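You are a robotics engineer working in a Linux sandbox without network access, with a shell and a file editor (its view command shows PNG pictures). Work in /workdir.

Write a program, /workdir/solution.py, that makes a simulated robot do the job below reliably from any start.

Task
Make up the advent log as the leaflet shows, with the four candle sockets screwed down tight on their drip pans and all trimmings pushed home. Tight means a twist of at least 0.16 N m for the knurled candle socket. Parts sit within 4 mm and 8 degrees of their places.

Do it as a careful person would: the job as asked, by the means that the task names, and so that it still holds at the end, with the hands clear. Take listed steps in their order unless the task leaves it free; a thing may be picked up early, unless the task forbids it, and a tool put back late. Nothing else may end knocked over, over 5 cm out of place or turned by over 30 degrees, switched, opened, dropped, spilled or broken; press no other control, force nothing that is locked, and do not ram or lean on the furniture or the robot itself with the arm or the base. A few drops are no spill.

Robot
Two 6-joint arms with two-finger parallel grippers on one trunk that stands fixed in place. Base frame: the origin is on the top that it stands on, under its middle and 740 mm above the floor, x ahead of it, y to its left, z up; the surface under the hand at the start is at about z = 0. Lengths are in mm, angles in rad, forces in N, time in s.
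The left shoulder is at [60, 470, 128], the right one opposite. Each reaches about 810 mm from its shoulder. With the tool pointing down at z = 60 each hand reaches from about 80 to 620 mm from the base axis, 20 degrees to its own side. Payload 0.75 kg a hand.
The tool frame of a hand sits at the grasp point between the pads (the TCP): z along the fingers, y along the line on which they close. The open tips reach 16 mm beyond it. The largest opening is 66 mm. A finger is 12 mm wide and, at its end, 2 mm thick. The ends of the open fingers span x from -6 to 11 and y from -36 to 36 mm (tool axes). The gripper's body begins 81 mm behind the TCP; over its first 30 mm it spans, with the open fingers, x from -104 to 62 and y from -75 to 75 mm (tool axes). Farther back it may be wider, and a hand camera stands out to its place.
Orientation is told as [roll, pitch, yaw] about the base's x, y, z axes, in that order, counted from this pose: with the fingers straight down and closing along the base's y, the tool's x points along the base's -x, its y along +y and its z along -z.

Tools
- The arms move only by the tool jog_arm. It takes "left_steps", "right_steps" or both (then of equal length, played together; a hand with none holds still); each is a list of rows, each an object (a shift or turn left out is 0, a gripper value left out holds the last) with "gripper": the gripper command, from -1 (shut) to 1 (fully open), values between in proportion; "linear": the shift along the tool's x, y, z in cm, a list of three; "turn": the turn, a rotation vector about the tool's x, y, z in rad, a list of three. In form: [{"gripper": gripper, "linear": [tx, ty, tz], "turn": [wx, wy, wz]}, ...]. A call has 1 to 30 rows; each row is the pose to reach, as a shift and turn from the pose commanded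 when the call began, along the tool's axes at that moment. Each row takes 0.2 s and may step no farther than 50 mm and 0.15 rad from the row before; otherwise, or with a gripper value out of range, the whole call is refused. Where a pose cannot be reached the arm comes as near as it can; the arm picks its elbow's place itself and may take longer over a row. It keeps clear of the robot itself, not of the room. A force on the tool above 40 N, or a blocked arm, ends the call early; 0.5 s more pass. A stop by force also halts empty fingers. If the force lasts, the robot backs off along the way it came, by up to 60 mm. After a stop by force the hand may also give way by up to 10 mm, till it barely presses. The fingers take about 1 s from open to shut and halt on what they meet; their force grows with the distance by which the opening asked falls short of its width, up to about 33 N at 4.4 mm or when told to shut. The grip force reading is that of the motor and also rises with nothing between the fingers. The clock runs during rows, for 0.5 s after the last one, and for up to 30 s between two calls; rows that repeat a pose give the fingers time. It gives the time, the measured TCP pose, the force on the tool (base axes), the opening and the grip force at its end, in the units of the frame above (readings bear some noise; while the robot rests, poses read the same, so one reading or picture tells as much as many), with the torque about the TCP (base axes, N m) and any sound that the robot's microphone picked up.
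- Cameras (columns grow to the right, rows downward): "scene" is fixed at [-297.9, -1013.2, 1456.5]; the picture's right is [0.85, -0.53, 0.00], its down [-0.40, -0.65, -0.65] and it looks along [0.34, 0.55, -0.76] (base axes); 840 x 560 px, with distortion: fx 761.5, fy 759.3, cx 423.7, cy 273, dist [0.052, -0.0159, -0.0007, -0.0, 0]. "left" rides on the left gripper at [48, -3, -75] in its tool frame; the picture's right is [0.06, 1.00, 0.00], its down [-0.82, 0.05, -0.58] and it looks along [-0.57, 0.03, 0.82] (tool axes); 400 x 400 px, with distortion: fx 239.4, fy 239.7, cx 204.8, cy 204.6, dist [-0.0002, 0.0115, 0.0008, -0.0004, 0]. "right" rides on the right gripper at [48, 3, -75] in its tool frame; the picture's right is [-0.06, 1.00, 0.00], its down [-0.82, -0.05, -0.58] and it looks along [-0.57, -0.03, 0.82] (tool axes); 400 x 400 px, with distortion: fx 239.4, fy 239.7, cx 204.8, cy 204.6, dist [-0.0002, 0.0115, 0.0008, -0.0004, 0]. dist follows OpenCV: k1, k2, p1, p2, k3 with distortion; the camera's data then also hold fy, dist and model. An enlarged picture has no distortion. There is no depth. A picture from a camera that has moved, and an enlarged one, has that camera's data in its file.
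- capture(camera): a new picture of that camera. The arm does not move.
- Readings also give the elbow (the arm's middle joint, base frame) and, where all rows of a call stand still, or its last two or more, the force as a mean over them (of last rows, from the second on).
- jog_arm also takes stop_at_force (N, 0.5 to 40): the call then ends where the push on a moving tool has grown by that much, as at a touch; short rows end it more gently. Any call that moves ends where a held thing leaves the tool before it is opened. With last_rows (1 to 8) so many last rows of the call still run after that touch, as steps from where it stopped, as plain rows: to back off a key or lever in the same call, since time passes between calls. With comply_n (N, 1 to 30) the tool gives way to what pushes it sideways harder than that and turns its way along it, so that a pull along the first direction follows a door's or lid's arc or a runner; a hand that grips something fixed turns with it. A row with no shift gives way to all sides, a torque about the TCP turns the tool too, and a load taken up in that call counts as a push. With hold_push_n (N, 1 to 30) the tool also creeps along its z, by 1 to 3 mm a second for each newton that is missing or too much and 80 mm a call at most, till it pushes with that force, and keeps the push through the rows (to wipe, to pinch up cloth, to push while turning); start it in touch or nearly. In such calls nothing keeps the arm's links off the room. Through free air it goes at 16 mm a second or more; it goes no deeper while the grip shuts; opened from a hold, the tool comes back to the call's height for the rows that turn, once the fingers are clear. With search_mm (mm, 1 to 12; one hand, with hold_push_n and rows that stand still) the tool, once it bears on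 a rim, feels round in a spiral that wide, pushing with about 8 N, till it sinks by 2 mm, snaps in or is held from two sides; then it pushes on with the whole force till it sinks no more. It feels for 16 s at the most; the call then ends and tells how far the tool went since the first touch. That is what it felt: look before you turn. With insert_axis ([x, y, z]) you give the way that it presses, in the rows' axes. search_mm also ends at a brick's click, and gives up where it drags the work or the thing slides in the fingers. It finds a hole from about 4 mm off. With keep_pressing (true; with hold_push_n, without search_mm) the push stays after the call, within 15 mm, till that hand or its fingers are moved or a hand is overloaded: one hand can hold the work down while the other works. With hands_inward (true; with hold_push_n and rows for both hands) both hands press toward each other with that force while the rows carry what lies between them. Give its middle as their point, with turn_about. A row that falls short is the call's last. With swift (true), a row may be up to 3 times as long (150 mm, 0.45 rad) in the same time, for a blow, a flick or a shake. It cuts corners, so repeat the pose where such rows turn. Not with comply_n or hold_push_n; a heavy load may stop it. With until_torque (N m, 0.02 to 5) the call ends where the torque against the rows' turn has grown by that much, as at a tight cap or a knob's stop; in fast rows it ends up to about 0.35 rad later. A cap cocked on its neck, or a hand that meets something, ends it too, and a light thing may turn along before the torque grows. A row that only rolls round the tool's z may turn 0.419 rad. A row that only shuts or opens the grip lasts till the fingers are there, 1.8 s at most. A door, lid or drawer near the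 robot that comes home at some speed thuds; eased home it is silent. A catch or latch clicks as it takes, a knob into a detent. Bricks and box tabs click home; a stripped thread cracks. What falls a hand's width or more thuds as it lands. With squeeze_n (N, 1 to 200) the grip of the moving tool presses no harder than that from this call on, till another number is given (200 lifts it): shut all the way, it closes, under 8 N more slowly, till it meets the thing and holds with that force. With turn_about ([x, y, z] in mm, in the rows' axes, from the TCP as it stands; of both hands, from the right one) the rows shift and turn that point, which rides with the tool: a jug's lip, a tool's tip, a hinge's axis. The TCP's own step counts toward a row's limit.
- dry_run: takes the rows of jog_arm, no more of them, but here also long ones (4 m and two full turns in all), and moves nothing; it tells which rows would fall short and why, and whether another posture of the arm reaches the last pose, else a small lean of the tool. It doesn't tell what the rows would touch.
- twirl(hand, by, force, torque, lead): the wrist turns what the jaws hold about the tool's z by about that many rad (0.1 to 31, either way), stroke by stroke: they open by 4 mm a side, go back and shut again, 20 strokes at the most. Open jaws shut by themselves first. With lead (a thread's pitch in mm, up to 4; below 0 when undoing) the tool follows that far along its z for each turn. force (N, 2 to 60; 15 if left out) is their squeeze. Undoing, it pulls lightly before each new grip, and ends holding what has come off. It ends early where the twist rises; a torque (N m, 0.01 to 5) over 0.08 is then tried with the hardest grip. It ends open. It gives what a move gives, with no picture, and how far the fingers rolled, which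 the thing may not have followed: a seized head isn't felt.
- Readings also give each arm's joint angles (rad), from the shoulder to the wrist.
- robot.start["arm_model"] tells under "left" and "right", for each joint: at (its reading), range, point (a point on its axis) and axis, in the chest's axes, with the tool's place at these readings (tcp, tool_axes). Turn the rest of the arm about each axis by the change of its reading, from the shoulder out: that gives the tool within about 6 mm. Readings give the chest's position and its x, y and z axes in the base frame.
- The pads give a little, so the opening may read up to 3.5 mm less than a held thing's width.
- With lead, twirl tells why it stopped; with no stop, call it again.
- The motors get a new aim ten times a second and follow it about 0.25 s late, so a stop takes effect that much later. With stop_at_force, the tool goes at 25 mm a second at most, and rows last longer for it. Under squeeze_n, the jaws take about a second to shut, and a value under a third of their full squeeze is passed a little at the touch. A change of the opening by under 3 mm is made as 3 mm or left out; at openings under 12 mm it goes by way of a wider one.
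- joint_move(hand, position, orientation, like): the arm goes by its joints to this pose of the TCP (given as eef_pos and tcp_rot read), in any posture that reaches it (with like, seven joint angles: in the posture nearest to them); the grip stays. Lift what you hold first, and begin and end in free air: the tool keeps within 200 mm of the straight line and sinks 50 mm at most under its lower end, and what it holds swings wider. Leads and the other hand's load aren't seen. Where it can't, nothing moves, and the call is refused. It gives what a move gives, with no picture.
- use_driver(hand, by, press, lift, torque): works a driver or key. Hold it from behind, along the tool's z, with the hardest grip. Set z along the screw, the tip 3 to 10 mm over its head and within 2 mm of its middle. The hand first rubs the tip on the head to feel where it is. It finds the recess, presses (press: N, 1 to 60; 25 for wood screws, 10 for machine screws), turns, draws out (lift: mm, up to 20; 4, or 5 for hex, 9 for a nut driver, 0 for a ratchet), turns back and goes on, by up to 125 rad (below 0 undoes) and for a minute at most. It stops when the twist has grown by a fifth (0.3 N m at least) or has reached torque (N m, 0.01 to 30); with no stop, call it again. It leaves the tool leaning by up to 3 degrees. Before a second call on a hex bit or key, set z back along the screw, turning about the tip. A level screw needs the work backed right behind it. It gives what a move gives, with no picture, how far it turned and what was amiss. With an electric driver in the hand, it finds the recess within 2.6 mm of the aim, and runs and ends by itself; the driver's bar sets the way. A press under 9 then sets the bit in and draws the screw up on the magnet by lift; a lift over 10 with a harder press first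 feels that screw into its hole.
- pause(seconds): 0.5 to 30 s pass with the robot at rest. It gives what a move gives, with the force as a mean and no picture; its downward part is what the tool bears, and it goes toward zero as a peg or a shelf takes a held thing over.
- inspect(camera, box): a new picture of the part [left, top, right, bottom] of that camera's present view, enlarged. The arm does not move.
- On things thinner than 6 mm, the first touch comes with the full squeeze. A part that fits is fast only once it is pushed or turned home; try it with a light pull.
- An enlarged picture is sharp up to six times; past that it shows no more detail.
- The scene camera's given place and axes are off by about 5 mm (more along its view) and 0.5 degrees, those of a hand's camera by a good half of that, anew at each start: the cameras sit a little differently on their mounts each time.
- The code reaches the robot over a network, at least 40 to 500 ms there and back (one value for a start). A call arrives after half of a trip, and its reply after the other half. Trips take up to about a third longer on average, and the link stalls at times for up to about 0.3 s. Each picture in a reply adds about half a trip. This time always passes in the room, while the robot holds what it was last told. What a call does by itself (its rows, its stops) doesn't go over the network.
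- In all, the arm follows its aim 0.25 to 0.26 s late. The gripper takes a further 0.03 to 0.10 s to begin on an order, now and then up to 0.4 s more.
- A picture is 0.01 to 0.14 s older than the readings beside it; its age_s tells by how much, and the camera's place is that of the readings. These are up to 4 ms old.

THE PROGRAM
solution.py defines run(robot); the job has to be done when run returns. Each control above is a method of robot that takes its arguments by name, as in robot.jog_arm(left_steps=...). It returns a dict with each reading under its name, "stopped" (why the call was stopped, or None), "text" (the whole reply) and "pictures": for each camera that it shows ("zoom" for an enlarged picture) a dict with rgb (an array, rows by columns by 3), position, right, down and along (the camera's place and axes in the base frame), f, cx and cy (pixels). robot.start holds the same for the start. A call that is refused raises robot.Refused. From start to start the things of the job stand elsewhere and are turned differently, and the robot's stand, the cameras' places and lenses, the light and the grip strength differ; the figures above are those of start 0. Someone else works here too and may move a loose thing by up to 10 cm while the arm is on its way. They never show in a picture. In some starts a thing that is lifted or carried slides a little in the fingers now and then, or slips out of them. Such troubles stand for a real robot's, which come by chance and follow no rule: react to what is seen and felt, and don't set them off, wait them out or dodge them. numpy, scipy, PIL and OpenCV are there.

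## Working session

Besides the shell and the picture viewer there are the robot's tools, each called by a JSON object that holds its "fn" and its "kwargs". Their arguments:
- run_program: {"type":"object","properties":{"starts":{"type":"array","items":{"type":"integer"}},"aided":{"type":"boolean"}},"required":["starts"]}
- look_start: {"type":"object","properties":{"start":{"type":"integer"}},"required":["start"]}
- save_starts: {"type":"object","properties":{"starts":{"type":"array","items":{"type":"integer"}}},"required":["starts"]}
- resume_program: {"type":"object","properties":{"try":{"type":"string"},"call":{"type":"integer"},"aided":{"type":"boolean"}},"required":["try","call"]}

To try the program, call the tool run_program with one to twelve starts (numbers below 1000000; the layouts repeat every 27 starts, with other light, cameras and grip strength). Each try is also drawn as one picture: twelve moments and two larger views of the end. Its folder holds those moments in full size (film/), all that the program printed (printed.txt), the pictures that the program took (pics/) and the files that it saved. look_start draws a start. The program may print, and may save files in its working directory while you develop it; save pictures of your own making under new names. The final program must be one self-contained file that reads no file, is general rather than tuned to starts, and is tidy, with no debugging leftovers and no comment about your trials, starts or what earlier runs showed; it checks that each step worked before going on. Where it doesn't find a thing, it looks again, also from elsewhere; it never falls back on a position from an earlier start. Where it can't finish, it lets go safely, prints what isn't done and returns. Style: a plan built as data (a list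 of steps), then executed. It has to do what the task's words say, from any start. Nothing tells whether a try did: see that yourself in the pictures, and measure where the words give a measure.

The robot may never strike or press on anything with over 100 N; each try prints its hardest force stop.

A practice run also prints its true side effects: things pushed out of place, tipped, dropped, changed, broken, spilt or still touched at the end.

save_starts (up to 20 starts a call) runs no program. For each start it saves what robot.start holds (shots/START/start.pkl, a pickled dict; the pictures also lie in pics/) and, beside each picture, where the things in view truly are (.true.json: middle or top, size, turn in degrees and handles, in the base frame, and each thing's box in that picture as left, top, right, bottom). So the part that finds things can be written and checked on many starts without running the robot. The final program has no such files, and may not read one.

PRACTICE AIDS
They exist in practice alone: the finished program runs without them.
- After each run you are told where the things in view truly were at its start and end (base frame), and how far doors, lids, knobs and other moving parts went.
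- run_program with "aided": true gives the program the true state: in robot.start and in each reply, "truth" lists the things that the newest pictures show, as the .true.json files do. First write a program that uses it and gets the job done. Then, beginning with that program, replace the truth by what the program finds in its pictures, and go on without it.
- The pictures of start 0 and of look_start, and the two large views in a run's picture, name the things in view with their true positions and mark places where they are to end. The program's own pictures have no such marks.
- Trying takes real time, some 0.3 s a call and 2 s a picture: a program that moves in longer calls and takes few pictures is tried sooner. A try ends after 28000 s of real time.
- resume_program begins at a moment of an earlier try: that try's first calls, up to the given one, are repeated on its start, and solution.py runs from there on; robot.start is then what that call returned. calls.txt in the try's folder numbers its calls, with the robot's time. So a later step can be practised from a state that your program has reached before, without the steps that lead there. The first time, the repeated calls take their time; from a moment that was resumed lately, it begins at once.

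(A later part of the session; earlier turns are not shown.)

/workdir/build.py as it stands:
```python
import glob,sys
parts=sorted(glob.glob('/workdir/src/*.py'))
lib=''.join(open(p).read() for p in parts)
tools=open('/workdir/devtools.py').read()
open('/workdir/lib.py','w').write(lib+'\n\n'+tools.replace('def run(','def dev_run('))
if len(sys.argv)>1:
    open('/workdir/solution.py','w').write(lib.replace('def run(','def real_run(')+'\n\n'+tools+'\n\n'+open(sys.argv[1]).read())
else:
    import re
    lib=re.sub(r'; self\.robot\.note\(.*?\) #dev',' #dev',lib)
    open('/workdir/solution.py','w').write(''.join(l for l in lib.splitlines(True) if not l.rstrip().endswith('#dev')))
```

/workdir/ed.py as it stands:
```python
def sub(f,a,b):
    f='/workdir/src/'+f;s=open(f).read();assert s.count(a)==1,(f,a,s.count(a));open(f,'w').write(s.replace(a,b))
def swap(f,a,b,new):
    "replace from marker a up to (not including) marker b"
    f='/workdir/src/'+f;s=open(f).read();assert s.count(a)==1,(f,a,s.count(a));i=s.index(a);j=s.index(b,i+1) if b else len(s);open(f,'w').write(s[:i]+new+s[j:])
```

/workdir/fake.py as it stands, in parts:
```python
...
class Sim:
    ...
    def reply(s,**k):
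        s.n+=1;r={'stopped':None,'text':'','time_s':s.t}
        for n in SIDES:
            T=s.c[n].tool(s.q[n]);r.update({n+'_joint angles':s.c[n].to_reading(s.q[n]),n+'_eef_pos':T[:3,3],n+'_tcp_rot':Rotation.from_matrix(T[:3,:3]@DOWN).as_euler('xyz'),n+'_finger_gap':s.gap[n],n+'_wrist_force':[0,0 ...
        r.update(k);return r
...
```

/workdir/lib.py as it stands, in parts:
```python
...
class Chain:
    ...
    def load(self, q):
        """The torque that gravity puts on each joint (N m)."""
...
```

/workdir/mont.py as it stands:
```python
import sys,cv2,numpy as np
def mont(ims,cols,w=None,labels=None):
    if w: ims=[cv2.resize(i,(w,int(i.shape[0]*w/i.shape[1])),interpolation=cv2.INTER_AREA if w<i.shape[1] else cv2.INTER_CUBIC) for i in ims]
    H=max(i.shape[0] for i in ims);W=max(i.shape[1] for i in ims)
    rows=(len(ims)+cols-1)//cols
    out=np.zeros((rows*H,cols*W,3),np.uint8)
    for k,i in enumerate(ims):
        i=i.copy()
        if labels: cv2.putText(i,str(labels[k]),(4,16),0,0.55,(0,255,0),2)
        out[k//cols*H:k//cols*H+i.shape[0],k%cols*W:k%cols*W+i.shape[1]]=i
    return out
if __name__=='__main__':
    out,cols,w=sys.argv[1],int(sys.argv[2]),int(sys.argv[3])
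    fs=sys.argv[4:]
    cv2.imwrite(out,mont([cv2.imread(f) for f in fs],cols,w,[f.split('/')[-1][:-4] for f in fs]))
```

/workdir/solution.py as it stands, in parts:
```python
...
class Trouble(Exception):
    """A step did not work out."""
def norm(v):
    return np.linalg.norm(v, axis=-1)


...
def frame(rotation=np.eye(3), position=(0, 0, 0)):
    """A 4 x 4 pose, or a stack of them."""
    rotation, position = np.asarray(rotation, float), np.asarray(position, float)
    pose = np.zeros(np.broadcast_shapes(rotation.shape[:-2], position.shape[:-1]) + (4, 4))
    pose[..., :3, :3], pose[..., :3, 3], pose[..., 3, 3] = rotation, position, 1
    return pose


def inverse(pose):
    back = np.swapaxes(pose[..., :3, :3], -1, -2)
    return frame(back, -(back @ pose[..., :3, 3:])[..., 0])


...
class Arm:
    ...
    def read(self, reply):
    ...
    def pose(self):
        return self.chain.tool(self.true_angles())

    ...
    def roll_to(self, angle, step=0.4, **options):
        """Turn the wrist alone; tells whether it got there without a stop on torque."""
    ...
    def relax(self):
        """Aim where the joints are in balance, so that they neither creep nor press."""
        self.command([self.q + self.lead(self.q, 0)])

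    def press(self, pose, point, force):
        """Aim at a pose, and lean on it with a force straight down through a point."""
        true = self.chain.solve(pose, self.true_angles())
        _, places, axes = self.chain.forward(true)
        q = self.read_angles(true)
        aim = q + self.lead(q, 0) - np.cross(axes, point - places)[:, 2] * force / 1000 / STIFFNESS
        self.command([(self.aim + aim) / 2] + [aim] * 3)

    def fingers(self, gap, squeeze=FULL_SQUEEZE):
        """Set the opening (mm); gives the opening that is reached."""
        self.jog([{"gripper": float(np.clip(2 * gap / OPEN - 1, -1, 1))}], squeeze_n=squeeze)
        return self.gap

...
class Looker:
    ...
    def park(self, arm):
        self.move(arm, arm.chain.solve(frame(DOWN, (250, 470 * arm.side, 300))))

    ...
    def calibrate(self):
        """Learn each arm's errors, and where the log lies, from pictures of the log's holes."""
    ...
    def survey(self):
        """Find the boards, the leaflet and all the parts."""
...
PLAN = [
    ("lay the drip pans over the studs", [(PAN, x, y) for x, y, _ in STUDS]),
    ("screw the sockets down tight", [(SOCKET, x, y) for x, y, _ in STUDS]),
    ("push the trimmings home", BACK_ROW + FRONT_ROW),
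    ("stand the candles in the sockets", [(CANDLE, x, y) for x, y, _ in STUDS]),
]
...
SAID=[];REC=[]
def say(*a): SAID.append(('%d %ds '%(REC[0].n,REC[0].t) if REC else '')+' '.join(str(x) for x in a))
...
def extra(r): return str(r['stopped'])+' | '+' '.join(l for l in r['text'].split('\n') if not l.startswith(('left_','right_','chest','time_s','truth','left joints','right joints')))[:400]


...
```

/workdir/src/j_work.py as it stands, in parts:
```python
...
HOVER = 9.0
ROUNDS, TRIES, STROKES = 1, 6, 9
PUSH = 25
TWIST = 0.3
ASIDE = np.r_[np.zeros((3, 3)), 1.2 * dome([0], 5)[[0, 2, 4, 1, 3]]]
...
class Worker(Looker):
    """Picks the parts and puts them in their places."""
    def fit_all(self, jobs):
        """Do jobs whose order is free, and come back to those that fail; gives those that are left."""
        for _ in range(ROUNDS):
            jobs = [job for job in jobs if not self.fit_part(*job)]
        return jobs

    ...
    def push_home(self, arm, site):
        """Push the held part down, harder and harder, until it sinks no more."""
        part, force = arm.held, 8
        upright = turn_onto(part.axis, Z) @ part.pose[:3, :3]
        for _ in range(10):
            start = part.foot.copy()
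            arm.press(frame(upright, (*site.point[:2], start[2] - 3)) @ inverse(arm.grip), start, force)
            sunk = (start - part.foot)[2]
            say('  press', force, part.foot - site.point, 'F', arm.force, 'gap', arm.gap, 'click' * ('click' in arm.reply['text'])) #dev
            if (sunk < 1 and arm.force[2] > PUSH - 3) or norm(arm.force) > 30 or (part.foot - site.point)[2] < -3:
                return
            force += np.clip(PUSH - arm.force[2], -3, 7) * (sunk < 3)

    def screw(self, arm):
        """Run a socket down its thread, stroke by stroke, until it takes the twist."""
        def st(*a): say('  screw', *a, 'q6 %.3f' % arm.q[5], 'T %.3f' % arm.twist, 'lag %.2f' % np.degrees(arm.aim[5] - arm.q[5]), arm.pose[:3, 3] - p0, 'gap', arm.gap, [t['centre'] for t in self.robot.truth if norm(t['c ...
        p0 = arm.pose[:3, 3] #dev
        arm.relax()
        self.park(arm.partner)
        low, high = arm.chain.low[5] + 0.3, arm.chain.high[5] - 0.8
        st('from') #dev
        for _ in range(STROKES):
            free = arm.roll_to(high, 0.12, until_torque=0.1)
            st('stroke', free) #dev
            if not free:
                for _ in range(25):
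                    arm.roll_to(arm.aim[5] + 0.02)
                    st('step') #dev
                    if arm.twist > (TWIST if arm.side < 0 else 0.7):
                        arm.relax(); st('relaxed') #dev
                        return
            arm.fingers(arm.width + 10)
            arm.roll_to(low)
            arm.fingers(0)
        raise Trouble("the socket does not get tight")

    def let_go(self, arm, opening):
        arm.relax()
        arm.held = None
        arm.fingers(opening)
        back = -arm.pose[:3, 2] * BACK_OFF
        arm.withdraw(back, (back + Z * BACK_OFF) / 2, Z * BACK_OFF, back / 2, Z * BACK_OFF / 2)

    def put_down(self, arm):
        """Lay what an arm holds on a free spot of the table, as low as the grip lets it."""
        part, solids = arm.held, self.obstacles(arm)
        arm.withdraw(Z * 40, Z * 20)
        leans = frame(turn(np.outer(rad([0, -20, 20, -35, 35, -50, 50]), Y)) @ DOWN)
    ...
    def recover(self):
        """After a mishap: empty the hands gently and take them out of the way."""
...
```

```bash
cd /workdir && cp -r src bak/src2 && cat > /tmp/e.py <<'EOF'
from ed import *
swap('j_work.py','    def screw(self, arm):','    def let_go(','''    def screw(self, arm):
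        """Run a socket down its thread, stroke by stroke, until it takes the twist."""
        arm.relax()
        self.park(arm.partner)
        low, high, stops = arm.chain.low[5] + 0.3, arm.chain.high[5] - 0.8, 0
        p0 = arm.pose[:3, 3] #dev
        for _ in range(STROKES):
            if not arm.roll_to(high, 0.12, until_torque=0.1):
                twist, stops = self.tighten(arm), stops + 1
                if twist > TWIST - 0.03 * stops:
                    return
            say('  stroke', 'T %.2f' % arm.twist, arm.pose[:3, 3] - p0, 'gap', arm.gap) #dev
            if stops > 3:
                break
            arm.fingers(arm.width + 10)
            arm.roll_to(low)
            if abs(arm.fingers(0) - arm.width) > 5:
                raise Trouble("the fingers have lost the socket")
        raise Trouble("the socket does not get tight")

    def tighten(self, arm):
        """Turn on in small steps until the twist is reached or the pads roll off; gives the highest twist."""
        start, twists = arm.pose[:3, 3], [0.0, 0.0]
        for _ in range(12):
            arm.roll_to(arm.aim[5] + 0.02)
            twists.append(arm.twist)
            twist = np.convolve(twists, np.ones(3) / 3).max()
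            if twist > TWIST or norm(arm.pose[:3, 3] - start) > 2.5:
                break
        say('  tighten', np.array(twists[2:]) * 100, arm.pose[:3, 3] - start, 'gap', arm.gap, 'CRACK' * ('crack' in arm.reply['text'])) #dev
        arm.relax()
        return twist

''')
sub('j_work.py','ROUNDS, TRIES, STROKES = 1, 6, 9','ROUNDS, TRIES, STROKES = 2, 8, 10')
sub('j_work.py','TWIST = 0.3','TWIST = 0.28')
sub('j_work.py','''            arm.press(frame(upright, (*site.point[:2], start[2] - 3)) @ inverse(arm.grip), start, force)
''','''            try:
                arm.press(frame(upright, (*site.point[:2], start[2] - 3)) @ inverse(arm.grip), start, force)
            except Trouble:
                say('  press stopped', extra(arm.reply)) #dev
                if force < PUSH / 2:
                    raise
                return
''')
EOF
python3 /tmp/e.py 2>&1 || PYTHONPATH=/workdir python3 /tmp/e.py
cat > full.py <<'EOF'
def dev(robot):
    w=Worker(robot);w.calibrate();w.survey()
    for title,jobs in PLAN:
        left=w.fit_all(jobs)
        print(title,'%ds'%robot.t,'LEFT '+str([(k.name,x,y) for k,x,y in left]) if left else 'ok')
    w.recover()
    print('calls',robot.n,'troubles',sum('TROUBLE' in s for s in SAID))
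EOF
python3 build.py full.py && python3 -c "import ast;ast.parse(open('solution.py').read())" && cat fake.py | head -70
```

```text
"control-flow test: ideal arms, belief is truth"
import sys,time,copy,traceback
import lib
from p1 import *
class Sim:
    class Refused(Exception): pass
    def __init__(s,start):
        s.start=start;s.c={n:Chain(n,start) for n in SIDES};s.q={n:s.c[n].from_reading(start[n+'_joint angles']) for n in SIDES};s.gap={n:66. for n in SIDES};s.width=0;s.t=0;s.n=0;s.truth=[]
    def note(s,*a): pass
    def reply(s,**k):
        s.n+=1;r={'stopped':None,'text':'','time_s':s.t}
        for n in SIDES:
            T=s.c[n].tool(s.q[n]);r.update({n+'_joint angles':s.c[n].to_reading(s.q[n]),n+'_eef_pos':T[:3,3],n+'_tcp_rot':Rotation.from_matrix(T[:3,:3]@DOWN).as_euler('xyz'),n+'_finger_gap':s.gap[n],n+'_wrist_force':[0,0,0],n+'_ft_torque':[0,0,.8]})
        r.update(k);return r
    def joint_move(s,hand,position,like,orientation): q=s.c[hand].from_reading(like);s.t+=1.5+abs(q-s.q[hand]).max();s.q[hand]=q;return s.reply()
    def jog_arm(s,left_steps=None,right_steps=None,**k):
        n,rows=('left',left_steps) if left_steps else ('right',right_steps);assert len(rows)<=30;T=s.c[n].tool(s.q[n]);s.t+=.8+.2*len(rows)
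        for r in rows:
            if 'gripper' in r: s.gap[n]=(r['gripper']+1)*33 or s.width
            if 'turn' in r: s.q[n]=s.c[n].solve(T@frame(turn(r['turn']),np.array(r.get('linear',[0,0,0]))*10),s.q[n]);assert np.isfinite(s.q[n]).all()
        if 'until_torque' in k: return s.reply(stopped='torque')
        return s.reply()
    def twirl(s,**k): return s.reply(stopped='torque',text='it stopped: the twist rose')
    def pause(s,**k): return s.reply()
    def inspect(s,camera,box):
        a=s.w.arms[camera=='right'];C=a.chain.tool(s.q[camera])@a.told_mount;s.t+=.5;s.n+=1
        return {'pictures':{'zoom':dict(rgb=np.zeros((400,400,3),'u1'),f=240.,cx=200,cy=200,position=C[:3,3],right=C[:3,0],down=C[:3,1],along=C[:3,2])}}
Arm.lead=lambda s,q,h:0*q
lib.fit=lambda p,*a,**k:Part(p.kind,p.pose,10,.5)
lib.recognise=lambda K,pt,*a:Part(K,frame(position=pt),-99,0)
lib.dark_dots=lambda *a:np.zeros((0,2))
_plan=lib.plan_hop
def plan(*a,**k):
    h=_plan(*a,**k)
    if h: sim.width=grasps_of(a[2].kind).widths[h.grasp]
    return h
lib.plan_hop=plan
_route=lib.route;seen=set()
def route2(arm,goal,solids,load=None):
    try: return _route(arm,goal,solids,load)
    except Trouble:
        a=arm.true_angles();key=a.tobytes()+goal.tobytes()
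        if key not in seen:
            seen.add(key);t=np.linspace(0,1,13)[:,None];Q=a+t*(goal-a);r=room_for(arm,Q,solids,load=load);i=r.argmin();k=np.argmin([room_for(arm,Q[i],[x],load=load)[0] for x in solids])
            print(arm.name,traceback.extract_stack()[-3].name,'from',arm.pose[:3,3],'to',arm.chain.tool(goal)[:3,3],r.round(),'solid',k-len(solids),solids[k].low,solids[k].high)
        raise
lib.route=route2
for s in map(int,sys.argv[2:]):
    arms,world=layout(s,np.random.default_rng(s+int(sys.argv[1])));sim=Sim(arms[0].robot.start);w=sim.w=Worker(sim);lib.SAID.clear();t0=time.time();lib.REC[:]=[sim]
    w.calibration.log=w.world.log=world.log
    if len(sys.argv)==3:
        w.calibration.add=lambda v:5;lib.grey_of=lambda v:0;w.calibrate();print('views',len(w.survey_views),len(w.scan()),sim.t)
    w.world=world
    for a in w.arms: w.park(a)
    for K,x,y in JOBS:
        if not w.fit_part(K,x,y): lib.say('FAILED',K.name)
    open('v/fake%d.txt'%s,'w').write('\n'.join(lib.SAID))
    bad=[l.split(' ',2)[2].strip() for l in lib.SAID if 'TROUBLE' in l or 'FAILED' in l]
    print(s,'calls',sim.n,'t %.0f cpu %.0f'%(sim.t,time.time()-t0),{b:bad.count(b) for b in bad},flush=True)
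```

{"fn": "run_program", "kwargs": {"starts": [0,2,4,7,9,11], "aided": true}}

```text
start 0: the program ran to its end; ended at 3432 s after 1791 calls; force stops 0; side effects: none; picture: runs/021_start0/film.png
truly, at the start (base frame, mm): brass drip pan middle [262.0, 289.0, 24.0], turned -90.0 degrees; red advent candle middle [262.0, 413.0, 56.0], turned -90.0 degrees; brass drip pan middle [436.0, 289.0, 24.0], turned 145.0 degrees; red advent candle middle [330.0, 413.0, 56.0], turned -90.0 degrees; brass drip pan middle [190.0, 285.0, 6.0], turned 167.0 degrees; red advent candle middle [398.0, 413.0, 56.0], turned -90.0 degrees; brass drip pan middle [550.0, 419.0, 6.0], turned 27.0 degrees; red advent candle middle [466.0, 413.0, 56.0], turned -90.0 degrees; mini fir tree middle [519.0, -251.0, 14.0], turned -26.0 degrees; mini fir tree middle [700.0, -202.0, 14.0], turned 65.0 degrees; gold star pick middle [581.0, -388.0, 7.0], turned -132.0 degrees; pine cone pick middle [330.0, -275.0, 40.0], turned -90.0 degrees; pine cone pick middle [398.0, -355.0, 40.0], turned -90.0 degrees; pink bauble pick middle [244.0, -8.0, 11.0], turned -9.0 degrees; pink bauble pick middle [419.0, -219.0, 11.0], turned -104.0 degrees; poinsettia pick middle [205.0, -366.0, 25.0], turned -99.0 degrees
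truly, at the end (base frame, mm): brass drip pan middle [381.0, -44.0, 41.0], turned 91.0 degrees; red advent candle middle [376.0, 156.0, 104.0], turned -122.0 degrees; brass drip pan middle [384.0, -144.0, 42.0], turned 78.0 degrees; red advent candle middle [381.0, -44.0, 104.0], turned 24.0 degrees; brass drip pan middle [379.0, 56.0, 42.0], turned 143.0 degrees; red advent candle middle [384.0, -144.0, 104.0], turned 63.0 degrees; brass drip pan middle [375.0, 156.0, 42.0], turned -4.0 degrees; red advent candle middle [378.0, 56.0, 104.0], turned -135.0 degrees; mini fir tree middle [421.0, 107.0, 66.0], turned 174.0 degrees; mini fir tree middle [700.0, -202.0, 14.0], turned 65.0 degrees; gold star pick middle [424.0, 7.0, 64.0], turned 91.0 degrees; pine cone pick middle [321.0, 105.0, 52.0], turned 136.0 degrees; pine cone pick middle [325.0, -96.0, 52.0], turned -54.0 degrees; pink bauble pick middle [319.0, 183.0, 47.0], turned 87.0 degrees; poinsettia pick middle [192.0, -372.0, 15.0], turned -92.0 degrees; knurled candle socket middle [376.0, 156.0, 55.0], turned 156.0 degrees
lay the drip pans over the studs 536s ok
screw the sockets down tight 1512s ok
push the trimmings home 2885s LEFT [('tree', 50, -100), ('poinsettia', -50, 0), ('bauble', -50, -178)]
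stand the candles in the sockets 3423s ok
calls 1791 troubles 19
real 4700 s, cpu 143

start 2: the program ran to its end; ended at 3435 s after 1783 calls; force stops 1, the hardest at 47 N; side effects: none; picture: runs/021_start2/film.png
truly, at the start (base frame, mm): brass drip pan middle [262.0, 289.0, 24.0], turned -90.0 degrees; red advent candle middle [262.0, 413.0, 56.0], turned -90.0 degrees; brass drip pan middle [240.0, 98.0, 6.0], turned 128.0 degrees; red advent candle middle [330.0, 413.0, 56.0], turned -90.0 degrees; brass drip pan middle [552.0, 298.0, 6.0], turned 148.0 degrees; red advent candle middle [398.0, 413.0, 56.0], turned -90.0 degrees; brass drip pan middle [227.0, 199.0, 6.0], turned 65.0 degrees; red advent candle middle [466.0, 413.0, 56.0], turned -90.0 degrees; mini fir tree middle [456.0, -354.0, 54.0], turned -89.0 degrees; mini fir tree middle [387.0, -274.0, 54.0], turned -89.0 degrees; gold star pick middle [486.0, -192.0, 7.0], turned -29.0 degrees; pine cone pick middle [319.0, -275.0, 40.0], turned -89.0 degrees; pine cone pick middle [388.0, -354.0, 40.0], turned -89.0 degrees; pink bauble pick middle [202.0, -303.0, 11.0], turned -160.0 degrees; pink bauble pick middle [320.0, -355.0, 35.0], turned -89.0 degrees; poinsettia pick middle [591.0, -335.0, 25.0], turned 48.0 degrees
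truly, at the end (base frame, mm): brass drip pan middle [381.0, 58.0, 42.0], turned -100.0 degrees; red advent candle middle [379.0, 158.0, 104.0], turned -125.0 degrees; brass drip pan middle [385.0, -142.0, 42.0], turned 106.0 degrees; red advent candle middle [383.0, -42.0, 104.0], turned 23.0 degrees; brass drip pan middle [379.0, 158.0, 42.0], turned 122.0 degrees; red advent candle middle [384.0, -142.0, 104.0], turned 81.0 degrees; brass drip pan middle [382.0, -41.0, 42.0], turned 121.0 degrees; red advent candle middle [381.0, 58.0, 104.0], turned -134.0 degrees; mini fir tree middle [427.0, -91.0, 66.0], turned -59.0 degrees; mini fir tree middle [424.0, 108.0, 66.0], turned 130.0 degrees; gold star pick middle [426.0, 8.0, 64.0], turned -88.0 degrees; pine cone pick middle [323.0, 107.0, 52.0], turned -160.0 degrees; pine cone pick middle [326.0, -93.0, 52.0], turned -49.0 degrees; pink bauble pick middle [322.0, 185.0, 47.0], turned -145.0 degrees; pink bauble pick middle [327.0, -171.0, 47.0], turned -67.0 degrees; poinsettia pick middle [582.0, -255.0, 25.0], turned -22.0 degrees
lay the drip pans over the studs 514s ok
screw the sockets down tight 1582s ok
push the trimmings home 2922s LEFT [('poinsettia', -50, 0)]
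stand the candles in the sockets 3426s ok
calls 1783 troubles 7
real 4954 s, cpu 139

start 4: the program ran to its end; ended at 2781 s after 1702 calls; force stops 0; side effects: none; picture: runs/021_start4/film.png
truly, at the start (base frame, mm): brass drip pan middle [253.0, 336.0, 24.0], turned -84.0 degrees; red advent candle middle [241.0, 459.0, 56.0], turned -84.0 degrees; brass drip pan middle [227.0, 141.0, 6.0], turned -180.0 degrees; red advent candle middle [309.0, 466.0, 56.0], turned -84.0 degrees; brass drip pan middle [388.0, 349.0, 24.0], turned -84.0 degrees; red advent candle middle [376.0, 472.0, 56.0], turned -84.0 degrees; brass drip pan middle [456.0, 356.0, 24.0], turned -84.0 degrees; red advent candle middle [444.0, 479.0, 56.0], turned -84.0 degrees; mini fir tree middle [466.0, -305.0, 54.0], turned -90.0 degrees; mini fir tree middle [441.0, -158.0, 14.0], turned 97.0 degrees; gold star pick middle [466.0, -225.0, 52.0], turned -90.0 degrees; pine cone pick middle [631.0, -264.0, 34.0], turned -6.0 degrees; pine cone pick middle [540.0, -240.0, 34.0], turned 88.0 degrees; pink bauble pick middle [198.0, -25.0, 11.0], turned -51.0 degrees; pink bauble pick middle [90.0, -297.0, 11.0], turned -177.0 degrees; poinsettia pick middle [262.0, -305.0, 31.0], turned -90.0 degrees
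truly, at the end (base frame, mm): brass drip pan middle [385.0, 207.0, 42.0], turned -83.0 degrees; red advent candle middle [384.0, 208.0, 104.0], turned -127.0 degrees; brass drip pan middle [384.0, -92.0, 42.0], turned -45.0 degrees; red advent candle middle [384.0, -93.0, 104.0], turned 21.0 degrees; brass drip pan middle [384.0, 8.0, 42.0], turned -119.0 degrees; red advent candle middle [384.0, 7.0, 104.0], turned -138.0 degrees; brass drip pan middle [384.0, 107.0, 42.0], turned -119.0 degrees; red advent candle middle [384.0, 107.0, 104.0], turned -127.0 degrees; mini fir tree middle [427.0, -43.0, 66.0], turned -67.0 degrees; mini fir tree middle [428.0, 158.0, 66.0], turned 138.0 degrees; gold star pick middle [427.0, 57.0, 64.0], turned 86.0 degrees; pine cone pick middle [327.0, -43.0, 52.0], turned 28.0 degrees; pine cone pick middle [327.0, 157.0, 52.0], turned 37.0 degrees; pink bauble pick middle [327.0, 235.0, 47.0], turned -69.0 degrees; pink bauble pick middle [326.0, -121.0, 47.0], turned -57.0 degrees; poinsettia pick middle [268.0, -319.0, 31.0], turned -93.0 degrees
lay the drip pans over the studs 403s ok
screw the sockets down tight 1312s ok
push the trimmings home 2342s LEFT [('poinsettia', -50, 0)]
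stand the candles in the sockets 2778s ok
calls 1702 troubles 19
real 4011 s, cpu 125

start 7: the program ran to its end; ended at 4789 s after 3487 calls; force stops 0; side effects: none; picture: runs/021_start7/film.png
truly, at the start (base frame, mm): brass drip pan middle [262.0, 289.0, 24.0], turned -90.0 degrees; red advent candle middle [262.0, 413.0, 56.0], turned -90.0 degrees; brass drip pan middle [187.0, 368.0, 6.0], turned -150.0 degrees; red advent candle middle [330.0, 413.0, 56.0], turned -90.0 degrees; brass drip pan middle [551.0, 398.0, 6.0], turned 57.0 degrees; red advent candle middle [398.0, 413.0, 56.0], turned -90.0 degrees; brass drip pan middle [242.0, 195.0, 6.0], turned 179.0 degrees; mini fir tree middle [590.0, -397.0, 14.0], turned -132.0 degrees; mini fir tree middle [528.0, -169.0, 14.0], turned -162.0 degrees; gold star pick middle [563.0, -292.0, 7.0], turned -18.0 degrees; pine cone pick middle [222.0, 4.0, 34.0], turned -101.0 degrees; pine cone pick middle [398.0, -355.0, 40.0], turned -90.0 degrees; pink bauble pick middle [250.0, -98.0, 11.0], turned 129.0 degrees; pink bauble pick middle [640.0, -259.0, 11.0], turned 96.0 degrees; poinsettia pick middle [207.0, -321.0, 25.0], turned -67.0 degrees; knurled candle socket middle [180.0, 298.0, 14.0], turned -7.0 degrees
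truly, at the end (base frame, mm): brass drip pan middle [383.0, -39.0, 42.0], turned 91.0 degrees; red advent candle middle [384.0, -103.0, 67.0], turned 177.0 degrees; brass drip pan middle [384.0, 60.0, 41.0], turned -171.0 degrees; red advent candle middle [357.0, -103.0, 61.0], turned 19.0 degrees; brass drip pan middle [383.0, 160.0, 42.0], turned 25.0 degrees; red advent candle middle [353.0, -67.0, 46.0], turned 34.0 degrees; brass drip pan middle [383.0, -139.0, 42.0], turned 147.0 degrees; red advent candle middle [388.0, -82.0, 54.0], turned 46.0 degrees; mini fir tree middle [428.0, -89.0, 66.0], turned -115.0 degrees; mini fir tree middle [426.0, 111.0, 66.0], turned 138.0 degrees; gold star pick middle [563.0, -292.0, 7.0], turned -18.0 degrees; pine cone pick middle [326.0, 110.0, 52.0], turned 84.0 degrees; pine cone pick middle [325.0, -90.0, 52.0], turned -45.0 degrees; pink bauble pick middle [326.0, 189.0, 47.0], turned 125.0 degrees; pink bauble pick middle [327.0, -167.0, 47.0], turned 60.0 degrees; poinsettia pick middle [196.0, -330.0, 15.0], turned -69.0 degrees
lay the drip pans over the studs 497s ok
screw the sockets down tight 1439s LEFT [('socket', np.float64(6.7), np.float64(-150.0))]
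push the trimmings home 3654s LEFT [('star', 50, 0), ('poinsettia', -50, 0)]
stand the candles in the sockets 4785s LEFT [('candle', np.float64(6.7), np.float64(-150.0)), ('candle', np.float64(6.7), np.float64(-50.0)), ('candle', np.float64(6.7), np.float64(50.0)), ('candle', np.float64(6.7), np.float64(150.0))]
calls 3487 troubles 45
real 5970 s, cpu 337

start 9: the program ran to its end; ended at 4078 s after 2898 calls; force stops 2, the hardest at 58 N; side effects: ad pick is still touched; picture: runs/021_start9/film.png
truly, at the start (base frame, mm): brass drip pan middle [262.0, 289.0, 24.0], turned -90.0 degrees; red advent candle middle [262.0, 413.0, 56.0], turned -90.0 degrees; brass drip pan middle [364.0, 267.0, 24.0], turned -146.0 degrees; red advent candle middle [330.0, 413.0, 56.0], turned -90.0 degrees; brass drip pan middle [561.0, 347.0, 6.0], turned 14.0 degrees; red advent candle middle [398.0, 413.0, 56.0], turned -90.0 degrees; brass drip pan middle [470.0, 261.0, 24.0], turned 56.0 degrees; red advent candle middle [466.0, 413.0, 56.0], turned -90.0 degrees; mini fir tree middle [479.0, -203.0, 14.0], turned -54.0 degrees; mini fir tree middle [398.0, -275.0, 54.0], turned -90.0 degrees; gold star pick middle [625.0, -338.0, 7.0], turned 41.0 degrees; pine cone pick middle [330.0, -275.0, 40.0], turned -90.0 degrees; pine cone pick middle [604.0, -255.0, 34.0], turned 94.0 degrees; pink bauble pick middle [230.0, -135.0, 11.0], turned -125.0 degrees; pink bauble pick middle [330.0, -355.0, 35.0], turned -90.0 degrees; poinsettia pick middle [212.0, -366.0, 25.0], turned 159.0 degrees
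truly, at the end (base frame, mm): brass drip pan middle [389.0, 56.0, 42.0], turned -101.0 degrees; red advent candle middle [389.0, 55.0, 104.0], turned 86.0 degrees; brass drip pan middle [392.0, -145.0, 42.0], turned 158.0 degrees; red advent candle middle [412.0, -105.0, 52.0], turned 26.0 degrees; brass drip pan middle [388.0, 156.0, 42.0], turned -20.0 degrees; red advent candle middle [392.0, -145.0, 104.0], turned 9.0 degrees; brass drip pan middle [391.0, -45.0, 42.0], turned 18.0 degrees; red advent candle middle [388.0, 155.0, 104.0], turned -14.0 degrees; mini fir tree middle [433.0, 106.0, 66.0], turned 81.0 degrees; mini fir tree middle [436.0, -94.0, 66.0], turned -77.0 degrees; gold star pick middle [625.0, -338.0, 7.0], turned 41.0 degrees; pine cone pick middle [331.0, 104.0, 52.0], turned 127.0 degrees; pine cone pick middle [334.0, -95.0, 52.0], turned -61.0 degrees; pink bauble pick middle [331.0, 183.0, 47.0], turned -170.0 degrees; pink bauble pick middle [336.0, -174.0, 47.0], turned -67.0 degrees; poinsettia pick middle [187.0, -405.0, 31.0], turned 108.0 degrees
lay the drip pans over the studs 462s ok
screw the sockets down tight 1260s LEFT [('socket', np.float64(6.7), np.float64(-50.0))]
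push the trimmings home 3259s LEFT [('star', 50, 0), ('poinsettia', -50, 0)]
stand the candles in the sockets 4069s LEFT [('candle', np.float64(6.7), np.float64(-50.0))]
calls 2898 troubles 7
real 5521 s, cpu 310

start 11: the program ran to its end; ended at 4482 s after 3257 calls; force stops 0; side effects: none; picture: runs/021_start11/film.png
truly, at the start (base frame, mm): brass drip pan middle [262.0, 289.0, 24.0], turned -90.0 degrees; red advent candle middle [262.0, 413.0, 56.0], turned -90.0 degrees; brass drip pan middle [177.0, 332.0, 6.0], turned -163.0 degrees; red advent candle middle [330.0, 413.0, 56.0], turned -90.0 degrees; brass drip pan middle [480.0, 260.0, 24.0], turned -171.0 degrees; red advent candle middle [398.0, 413.0, 56.0], turned -90.0 degrees; brass drip pan middle [559.0, 304.0, 6.0], turned -112.0 degrees; red advent candle middle [466.0, 413.0, 56.0], turned -90.0 degrees; mini fir tree middle [543.0, -368.0, 14.0], turned -13.0 degrees; gold star pick middle [630.0, -213.0, 8.0], turned -40.0 degrees; pine cone pick middle [330.0, -275.0, 40.0], turned -90.0 degrees; pine cone pick middle [398.0, -355.0, 40.0], turned -90.0 degrees; pink bauble pick middle [182.0, -31.0, 11.0], turned 118.0 degrees; pink bauble pick middle [510.0, -248.0, 11.0], turned 34.0 degrees; poinsettia pick middle [262.0, -355.0, 31.0], turned -90.0 degrees; knurled candle socket middle [526.0, 487.0, 14.0], turned 130.0 degrees
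truly, at the end (base frame, mm): brass drip pan middle [382.0, -42.0, 42.0], turned 91.0 degrees; red advent candle middle [378.0, 158.0, 104.0], turned -124.0 degrees; brass drip pan middle [379.0, 158.0, 42.0], turned -137.0 degrees; red advent candle middle [382.0, -42.0, 104.0], turned 22.0 degrees; brass drip pan middle [383.0, -142.0, 42.0], turned 121.0 degrees; red advent candle middle [383.0, -142.0, 104.0], turned 81.0 degrees; brass drip pan middle [380.0, 58.0, 42.0], turned -143.0 degrees; red advent candle middle [380.0, 58.0, 104.0], turned -135.0 degrees; mini fir tree middle [423.0, 109.0, 66.0], turned -179.0 degrees; mini fir tree middle [426.0, -91.0, 66.0], turned -72.0 degrees; pine cone pick middle [322.0, 107.0, 52.0], turned 107.0 degrees; pine cone pick middle [325.0, -93.0, 52.0], turned -48.0 degrees; pink bauble pick middle [321.0, 185.0, 47.0], turned -145.0 degrees; poinsettia pick middle [265.0, -363.0, 31.0], turned -79.0 degrees; knurled candle socket middle [378.0, 158.0, 55.0], turned 73.0 degrees; knurled candle socket middle [383.0, -142.0, 55.0], turned 90.0 degrees
lay the drip pans over the studs 474s ok
screw the sockets down tight 1300s ok
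push the trimmings home 4137s LEFT [('star', 50, 0), ('poinsettia', -50, 0)]
stand the candles in the sockets 4474s ok
calls 3257 troubles 39
real 5556 s, cpu 352
```

```bash
cd /workdir; for s in 0 2 4 7 9 11; do echo == $s; grep -h "JOB\|TROUBLE\|NO HOP\|RECOVER" runs/021_start$s/log.txt | awk '/JOB/{j=$0;next}{ $1="";$2=""; split(j,a," "); k=a[4]" "a[5]" "a[6]" "a[7]":"$0; if(!(k in c)) o[++n]=k; c[k]++ } END{for(i=1;i<=n;i++) print c[o[i]], o[i]}' | cut -c1-150; done
```

```text
== 0
1 socket 6.7 150.0 :  TROUBLE the fingers missed the socket
1 tree 50 100 :  TROUBLE the right arm stopped in row 5 (right hand): the held thing left the tool; the commanded pose is now the measured one
2 tree 50 -100 :  NO HOP
1 pine cone -50 100:  TROUBLE the pine cone sits too askew in the fingers
8 poinsettia -50 0 :  TROUBLE the fingers missed the poinsettia
1 poinsettia -50 0 :  TROUBLE the right arm finds no place to look from
7 poinsettia -50 0 :  TROUBLE the right arm did not follow
2 bauble -50 -178 :  NO HOP
== 2
1 drip pan 6.7 -150.0:  TROUBLE the left arm stopped (left hand): the force on the tool passed its limit at 47 N (the readings are from after the stop
1 socket 6.7 -150.0 :  TROUBLE the right arm finds no place to look from
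1 socket 6.7 150.0 :  TROUBLE the left arm did not follow
1 pine cone -50 100:  TROUBLE the pine cone sits too askew in the fingers
3 poinsettia -50 0 :  TROUBLE the fingers missed the poinsettia
2 poinsettia -50 0 :  NO HOP
== 4
2 socket 6.7 50.0 :  TROUBLE the fingers missed the socket
1 socket 6.7 50.0 :  TROUBLE the left arm did not follow
16 poinsettia -50 0 :  TROUBLE the fingers missed the poinsettia
== 7
2 socket 6.7 150.0 :  TROUBLE the left arm did not follow
1 socket 6.7 150.0 :  TROUBLE the fingers missed the socket
2 star 50 0 :  TROUBLE the left arm finds no place to look from
15 poinsettia -50 0 :  TROUBLE the fingers missed the poinsettia
6 candle 6.7 -150.0 :  TROUBLE the right arm finds no place to look from
5 candle 6.7 -50.0 :  TROUBLE the right arm finds no place to look from
2 candle 6.7 -50.0 :  NO HOP
8 candle 6.7 50.0 :  TROUBLE the right arm finds no place to look from
6 candle 6.7 150.0 :  TROUBLE the right arm finds no place to look from
2 candle 6.7 150.0 :  NO HOP
1 candle 6.7 -150.0 :  NO HOP
1 candle 6.7 50.0 :  NO HOP
== 9
1 tree 50 100 :  TROUBLE the right arm stopped (right hand): the force on the tool passed its limit at 58 N (the readings are from after the stop); th
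2 poinsettia -50 0 :  TROUBLE the fingers missed the poinsettia
1 poinsettia -50 0 :  TROUBLE the right arm finds no place to look from
2 poinsettia -50 0 :  NO HOP
3 candle 6.7 -50.0 :  TROUBLE the right arm finds no place to look from
1 candle 6.7 -50.0 :  NO HOP
== 11
1 drip pan 6.7 150.0:  TROUBLE the drip pan is not where it was
16 star 50 0 :  TROUBLE no star to be seen
2 tree 50 -100 :  TROUBLE the fingers missed the tree
16 poinsettia -50 0 :  TROUBLE the fingers missed the poinsettia
1 bauble -50 -178 :  TROUBLE the right arm stopped in row 4 (right hand): the held thing left the tool; the commanded pose is now the measured one
1 bauble -50 -178 :  TROUBLE the right arm stopped in row 7 (right hand): the force on the tool changed by as much as was asked; the commanded pose no
1 bauble -50 -178 :  TROUBLE the right arm stopped in row 3 (right hand): the held thing left the tool; the commanded pose is now the measured one
1 bauble -50 -178 :  TROUBLE the right arm stopped in row 2 (right hand): the force on the tool changed by as much as was asked; the commanded pose no
```

```bash
cd /workdir && grep -h "tighten" runs/021_start*/log.txt | cut -c1-170
```

```text
388 769s   tighten [-5.3 20.9 32.  34.3] [-0.  0. -0.] gap 26.2 
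491 991s   tighten [ 9.7 32.5 37.9 44. ] [-0.6  0.3 -0.2] gap 26.2 
601 1218s   tighten [15.  18.2 18.  18.9 20.9 21.  21.3 21.2 22.2 25.3 26.3 25.3] [ 0.3 -0.2  0.2] gap 26.2 
738 1499s   tighten [15.4 18.3 23.  22.1 27.8 31.5 32.6] [-0.   0.3 -0.3] gap 26.2 
412 653s   tighten [ 6.9 21.7 19.9 22.9 28.5 21.  29.1 29.  28.1] [-0.2  0.1 -0. ] gap 26.5 
524 866s   tighten [-4.8 17.9 18.9 22.9 21.8 27.7 31.8 28.9] [ 0.1 -0.4 -0. ] gap 26.5 
657 1099s   tighten [-2.7 24.6 27.4 23.1 25.6 24.7 28.9 27.8 25.8 24.  24.9 19.2] [ 2.2  0.6 -0.2] gap 26.8 
761 1289s   tighten [-1.5 17.3 21.3 16.5 24.4 26.3 24.9 29.8 31.8] [-0.4  0.1 -0.3] gap 26.5 
386 748s   tighten [12.7 22.4 29.5 26.6 25.  27.  22.4 24.7 15.8 20.1 10.4  4.9] [-1.2  2.1  0.2] gap 26.3 
489 981s   tighten [ 2.9 23.9 27.  25.6 29.6 30.1] [-0.5 -0.  -0.3] gap 26.3 
596 1211s   tighten [12.5 11.4 19.3 14.9 20.8 22.  20.4 22.1 25.7 25.3 26.  25.9] [-0.8  0.1 -0. ] gap 26.3 
776 1570s   tighten [ 7.8 21.8 30.6 29.8 25.3] [0.2 0.2 0. ] gap 27.0 
361 596s   tighten [ 8.  12.  12.7 12.9 22.8 17.8 26.  31.7 29. ] [-0.3  0.3  0.2] gap 26.0 
462 792s   tighten [-1.9 19.3 25.5 25.6 30.4 31.5] [0.3 0.1 0.1] gap 26.4 
639 1107s   tighten [ 0.8 22.  18.3 23.1 29.3 28.9 32.8] [-0.2  0.3 -0. ] gap 26.4 
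739 1303s   tighten [10.7 29.7 32.  33.7] [ 0.  0. -0.] gap 26.4 
527 845s   tighten [ 1.  16.1 30.1 30.  31. ] [-0.1 -0.1 -0. ] gap 26.2 
633 1055s   tighten [ 8.3 16.5 17.4 17.  20.1 25.9 20.7 25.5 26.3 27.8 28.5 35.6] [ 0.1 -0.2 -0.1] gap 26.1 
777 1324s   tighten [11.5 22.6 22.5 28.5 29.4 30.3] [ 0.  -0.2  0.1] gap 26.1 
388 636s   tighten [ 5.  22.3 40.4 39. ] [-0.1  0.2 -0.1] gap 26.8 
594 910s   tighten [ 7.2  4.8 10.3  9.3  9.2  5.5  8.8 10.6  9.4  5.6  7.5  7.6] [ 0.5  0.7 -0.3] gap 26.0 
613 970s   tighten [10.8 32.2 45.3] [-0.  -0.2  0.2] gap 26.5 
713 1151s   tighten [ 2.8 20.3 23.  25.  21.8 30.  33.1] [0. 0. 0.] gap 26.2 
```

```bash
cd /workdir && awk '/JOB poinsettia/{f=1} f' runs/021_start4/log.txt | cut -c1-190 | head -24; awk '/JOB poinsettia/{f=1} f' runs/021_start2/log.txt | cut -c1-190 | head -24; cat sh.py
```

```text
1072 1834s JOB poinsettia -50 0
1077 1841s  sight poinsettia [ 253.8 -305.8   50.3] t0 q0.37 -> poinsettia [ 253.4 -306.4   50. ] t0 q0.36
1077 1841s  hop right pitch -15 w 50 cost 0.4 [319.6  56.6  17.9] 0.0 final
1081 1846s   pre [0.7 0.3 0. ] q 0.38 bias 0.0
1085 1852s   grip miss [-0.1 -0.6 -0.3] gap 24.8 of 50.0 F [-0.3  0.9  2.3]
1085 1852s  TROUBLE the fingers missed the poinsettia
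1093 1863s  sight poinsettia [ 253.4 -306.4   50. ] t0 q0.36 -> poinsettia [ 254.2 -307.7   50.7] t0 q0.36
1093 1863s  hop right pitch 15 w 50 cost 0.4 [319.6  56.6  17.9] 0.0 final
1097 1867s   pre [-0.1  0.6 -0.6] q 0.37 bias 0.0
1101 1873s   grip miss [0.8 0.2 0.6] gap 27.6 of 50.0 F [ 0.3  0.  -0.4]
1101 1873s  TROUBLE the fingers missed the poinsettia
1109 1884s  sight poinsettia [ 254.2 -307.7   50.7] t0 q0.36 -> poinsettia [ 255.1 -308.2   50.8] t0 q0.36
1109 1884s  hop right pitch -7 w 50 cost 0.5 [319.6  56.6  17.9] 0.0 final
1113 1889s   pre [-0.1  0.3 -0.2] q 0.38 bias 0.0
1117 1895s   grip miss [-0.2  0.1  0.2] gap 26.4 of 50.0 F [ 2.   0.1 -0.6]
1117 1895s  TROUBLE the fingers missed the poinsettia
1125 1906s  sight poinsettia [ 255.1 -308.2   50.8] t0 q0.36 -> poinsettia [ 255.7 -309.4   50.8] t0 q0.37
1125 1906s  hop right pitch 30 w 50 cost 0.6 [319.6  56.6  17.9] 0.0 final
1129 1911s   pre [-0.1  0.6 -0.6] q 0.37 bias 0.0
1133 1917s   grip miss [-0.7 -0.7 -0.6] gap 25.4 of 50.0 F [-0.8  0.4 -0.4]
1133 1917s  TROUBLE the fingers missed the poinsettia
1141 1928s  sight poinsettia [ 255.7 -309.4   50.8] t0 q0.37 -> poinsettia [ 256.2 -310.3   50.8] t0 q0.36
1141 1928s  hop right pitch -30 w 50 cost 0.6 [319.6  56.6  17.9] 0.0 final
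1145 1935s   pre [ 0.4  0.7 -0.2] q 0.31 bias 0.0
1351 2634s JOB poinsettia -50 0
1356 2645s  sight poinsettia [ 585.9 -334.8   45.3] t0 q0.35 -> poinsettia [ 586.  -335.    43.1] t0 q0.33
1356 2645s  hop right pitch 0 w 50 cost 0.2 [320.5   5.9  17.9] 0.0 final
1360 2651s   pre [ 0.8 -0.1 -0.1] q 0.38 bias 0.0
1364 2659s   grip miss [-0.3  0.9  1. ] gap 31.3 of 50.0 F [4.4 1.4 0.8]
1364 2659s  TROUBLE the fingers missed the poinsettia
1372 2674s  sight poinsettia [ 586.  -335.    43.1] t0 q0.33 -> poinsettia [ 586.  -335.8   42.8] t0 q0.33
1372 2674s  hop right pitch -15 w 50 cost 0.3 [320.5   5.9  17.9] 0.0 final
1376 2680s   pre [-0.1  0.2  0. ] q 0.38 bias 0.0
1380 2688s   grip miss [-0.5  0.5 -1.1] gap 31.3 of 50.0 F [-4.6 -1.9  0. ]
1380 2688s  TROUBLE the fingers missed the poinsettia
1388 2703s  sight poinsettia [ 586.  -335.8   42.8] t0 q0.33 -> poinsettia [ 586.1 -335.6   43. ] t0 q0.32
1388 2703s  hop right pitch 7 w 50 cost 0.5 [320.5   5.9  17.9] 0.0 final
1392 2710s   pre [ 0.6 -0.2 -0.2] q 0.37 bias 0.0
1396 2718s   grip miss [ 0.6 -0.2 -0.5] gap 28.8 of 50.0 F [-11.2  -1.9  -3.3]
1396 2718s  TROUBLE the fingers missed the poinsettia
1404 2733s  sight poinsettia [ 586.1 -335.6   43. ] t0 q0.32 -> poinsettia [ 585.3 -334.1   44.7] t0 q-0.25
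1413 2744s  found poinsettia [ 577.4 -255.9    6.6] t180 q0.29
1419 2753s  sight poinsettia [ 577.4 -255.9    6.6] t180 q0.29 -> poinsettia [ 577.1 -255.6    6.9] t180 q0.30
1419 2753s  NO HOP
1419 2753s JOB pine cone -50 -100
1424 2760s  sight pine cone [ 384.  -355.1   52.4] t0 q0.45 -> pine cone [ 384.2 -354.5   51.8] t0 q0.32
1424 2760s  hop right pitch 0 w 35 cost 0.2 [320.6 -94.1  18.1] 0.0 final
1428 2767s   pre [-0.3  0.1 -1.4] q 0.42 bias 0.0
"sh.py run regex cols width first last [raw]: fitted overlays (and raw pictures) between two call numbers"
import pickle,sys,re,cv2,numpy as np
from mont import mont
d='runs/'+sys.argv[1];lo,hi=int(sys.argv[5]),int(sys.argv[6])
L=[(n,t,cv2.imdecode(j,1)) for n,t,j in pickle.load(open(d+'/notes.pkl','rb'))]
start,log=pickle.load(open(d+'/rec.pkl','rb'))
L+=[(n,t,list(r['pictures'].values())[0]['rgb'][...,::-1]) for name,k,r,t,n in log if name in('inspect','capture') and (len(sys.argv)>7 or re.match('blocked|seated|place|scene',t or ''))]
L=sorted([e for e in L if lo<=e[0]<=hi and re.search(sys.argv[2],e[1] or '')],key=lambda e:e[0])
print(len(L));cv2.imwrite('v/a.png',mont([e[2] for e in L],int(sys.argv[3]),int(sys.argv[4]),['%d %s'%e[:2] for e in L]))
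```

```bash
cd /workdir && cat > /tmp/p.py <<'EOF'
import pickle,cv2,numpy as np
from mont import mont
ims=[]
for run,lo,hi in (('021_start4',1073,1081),('021_start2',1352,1360),('021_start2',1414,1419)):
    start,log=pickle.load(open('runs/%s/rec.pkl'%run,'rb'))
    ims+=[list(r['pictures'].values())[0]['rgb'][...,::-1] for name,k,r,t,n in log if name=='inspect' and lo<=n<=hi]
print(len(ims))
def crop(i,f=.55):
    h=i.shape[0];a=int(h*(1-f)/2);return i[a:h-a,a:h-a]
cv2.imwrite('v/a.png',mont([crop(i,.7) for i in ims],4,380,['']*len(ims)))
EOF
PYTHONPATH=. python3 /tmp/p.py
```

```text
Traceback (most recent call last):
  File "/tmp/p.py", line 1, in <module>
    import pickle,cv2,numpy as np
ModuleNotFoundError: No module named 'cv2'
```

View /workdir/v/a.png

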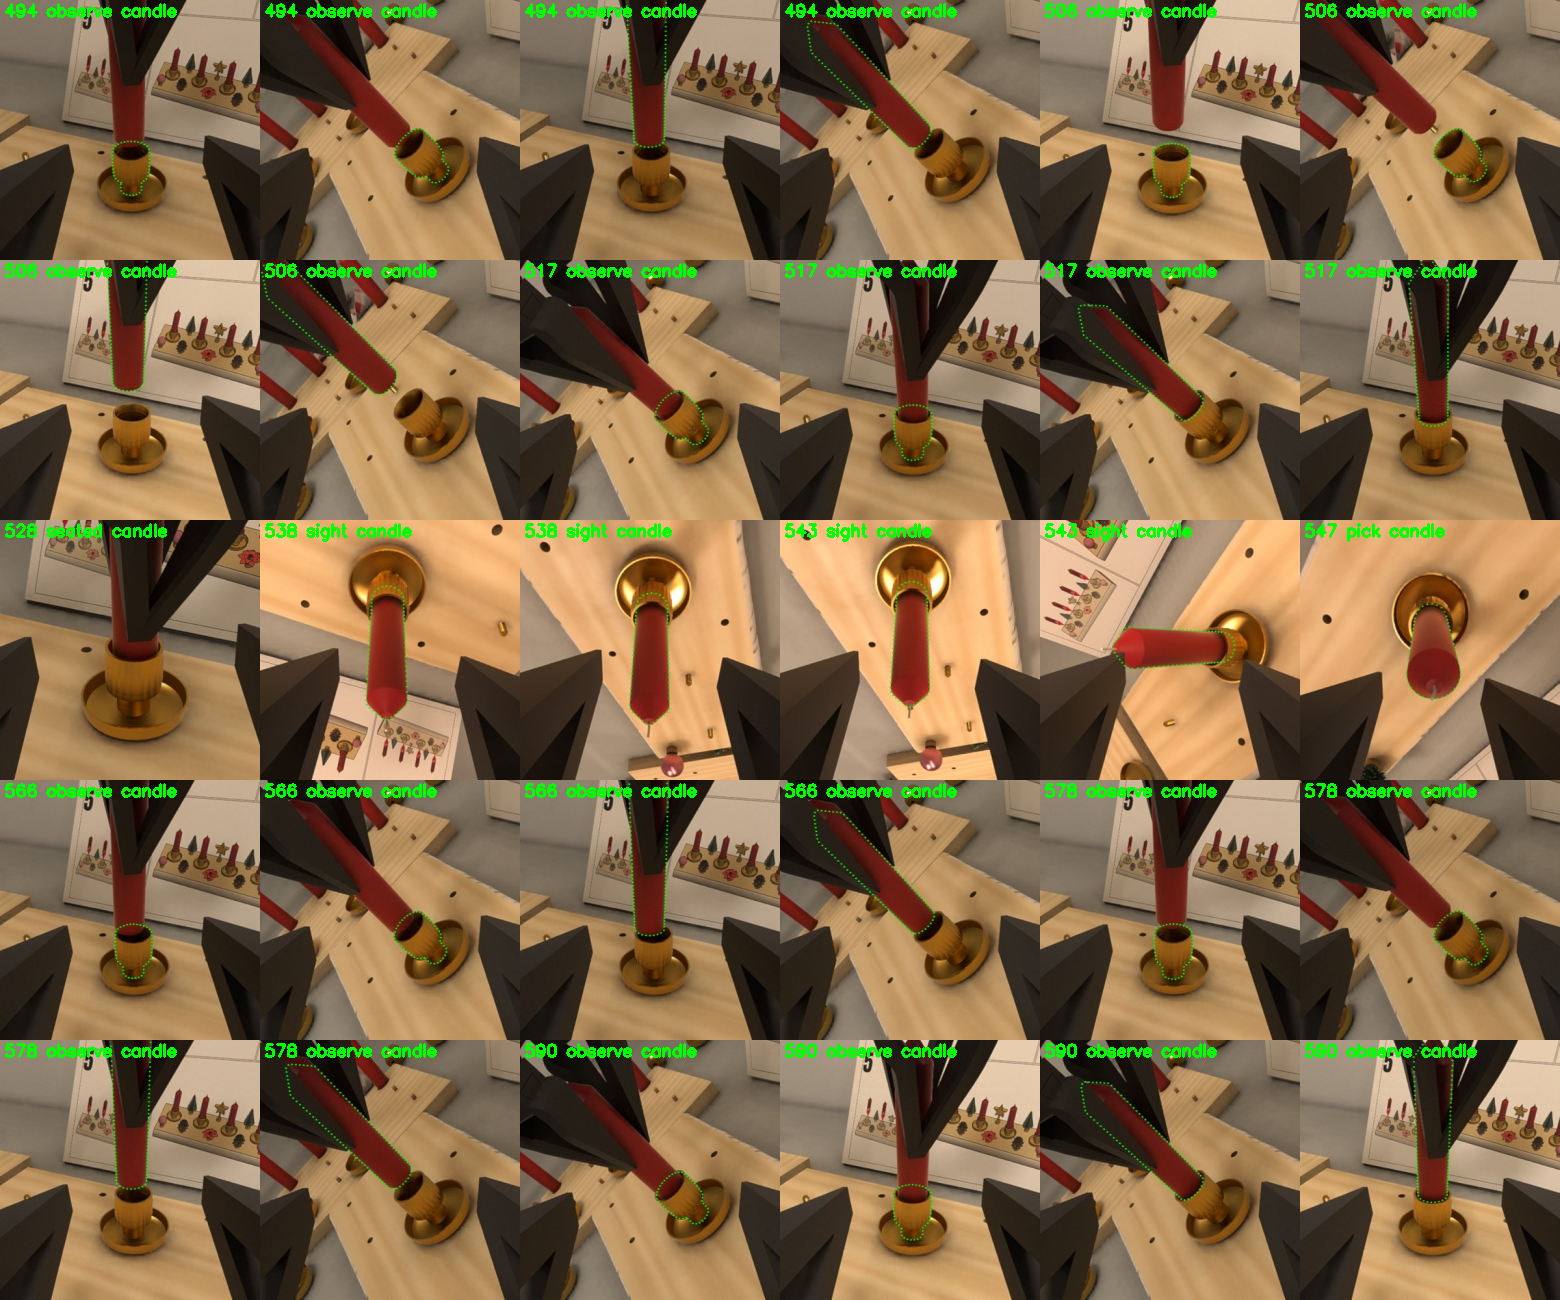

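```bash
cd /workdir && python3 - < /tmp/p.py
```

```text
8
```

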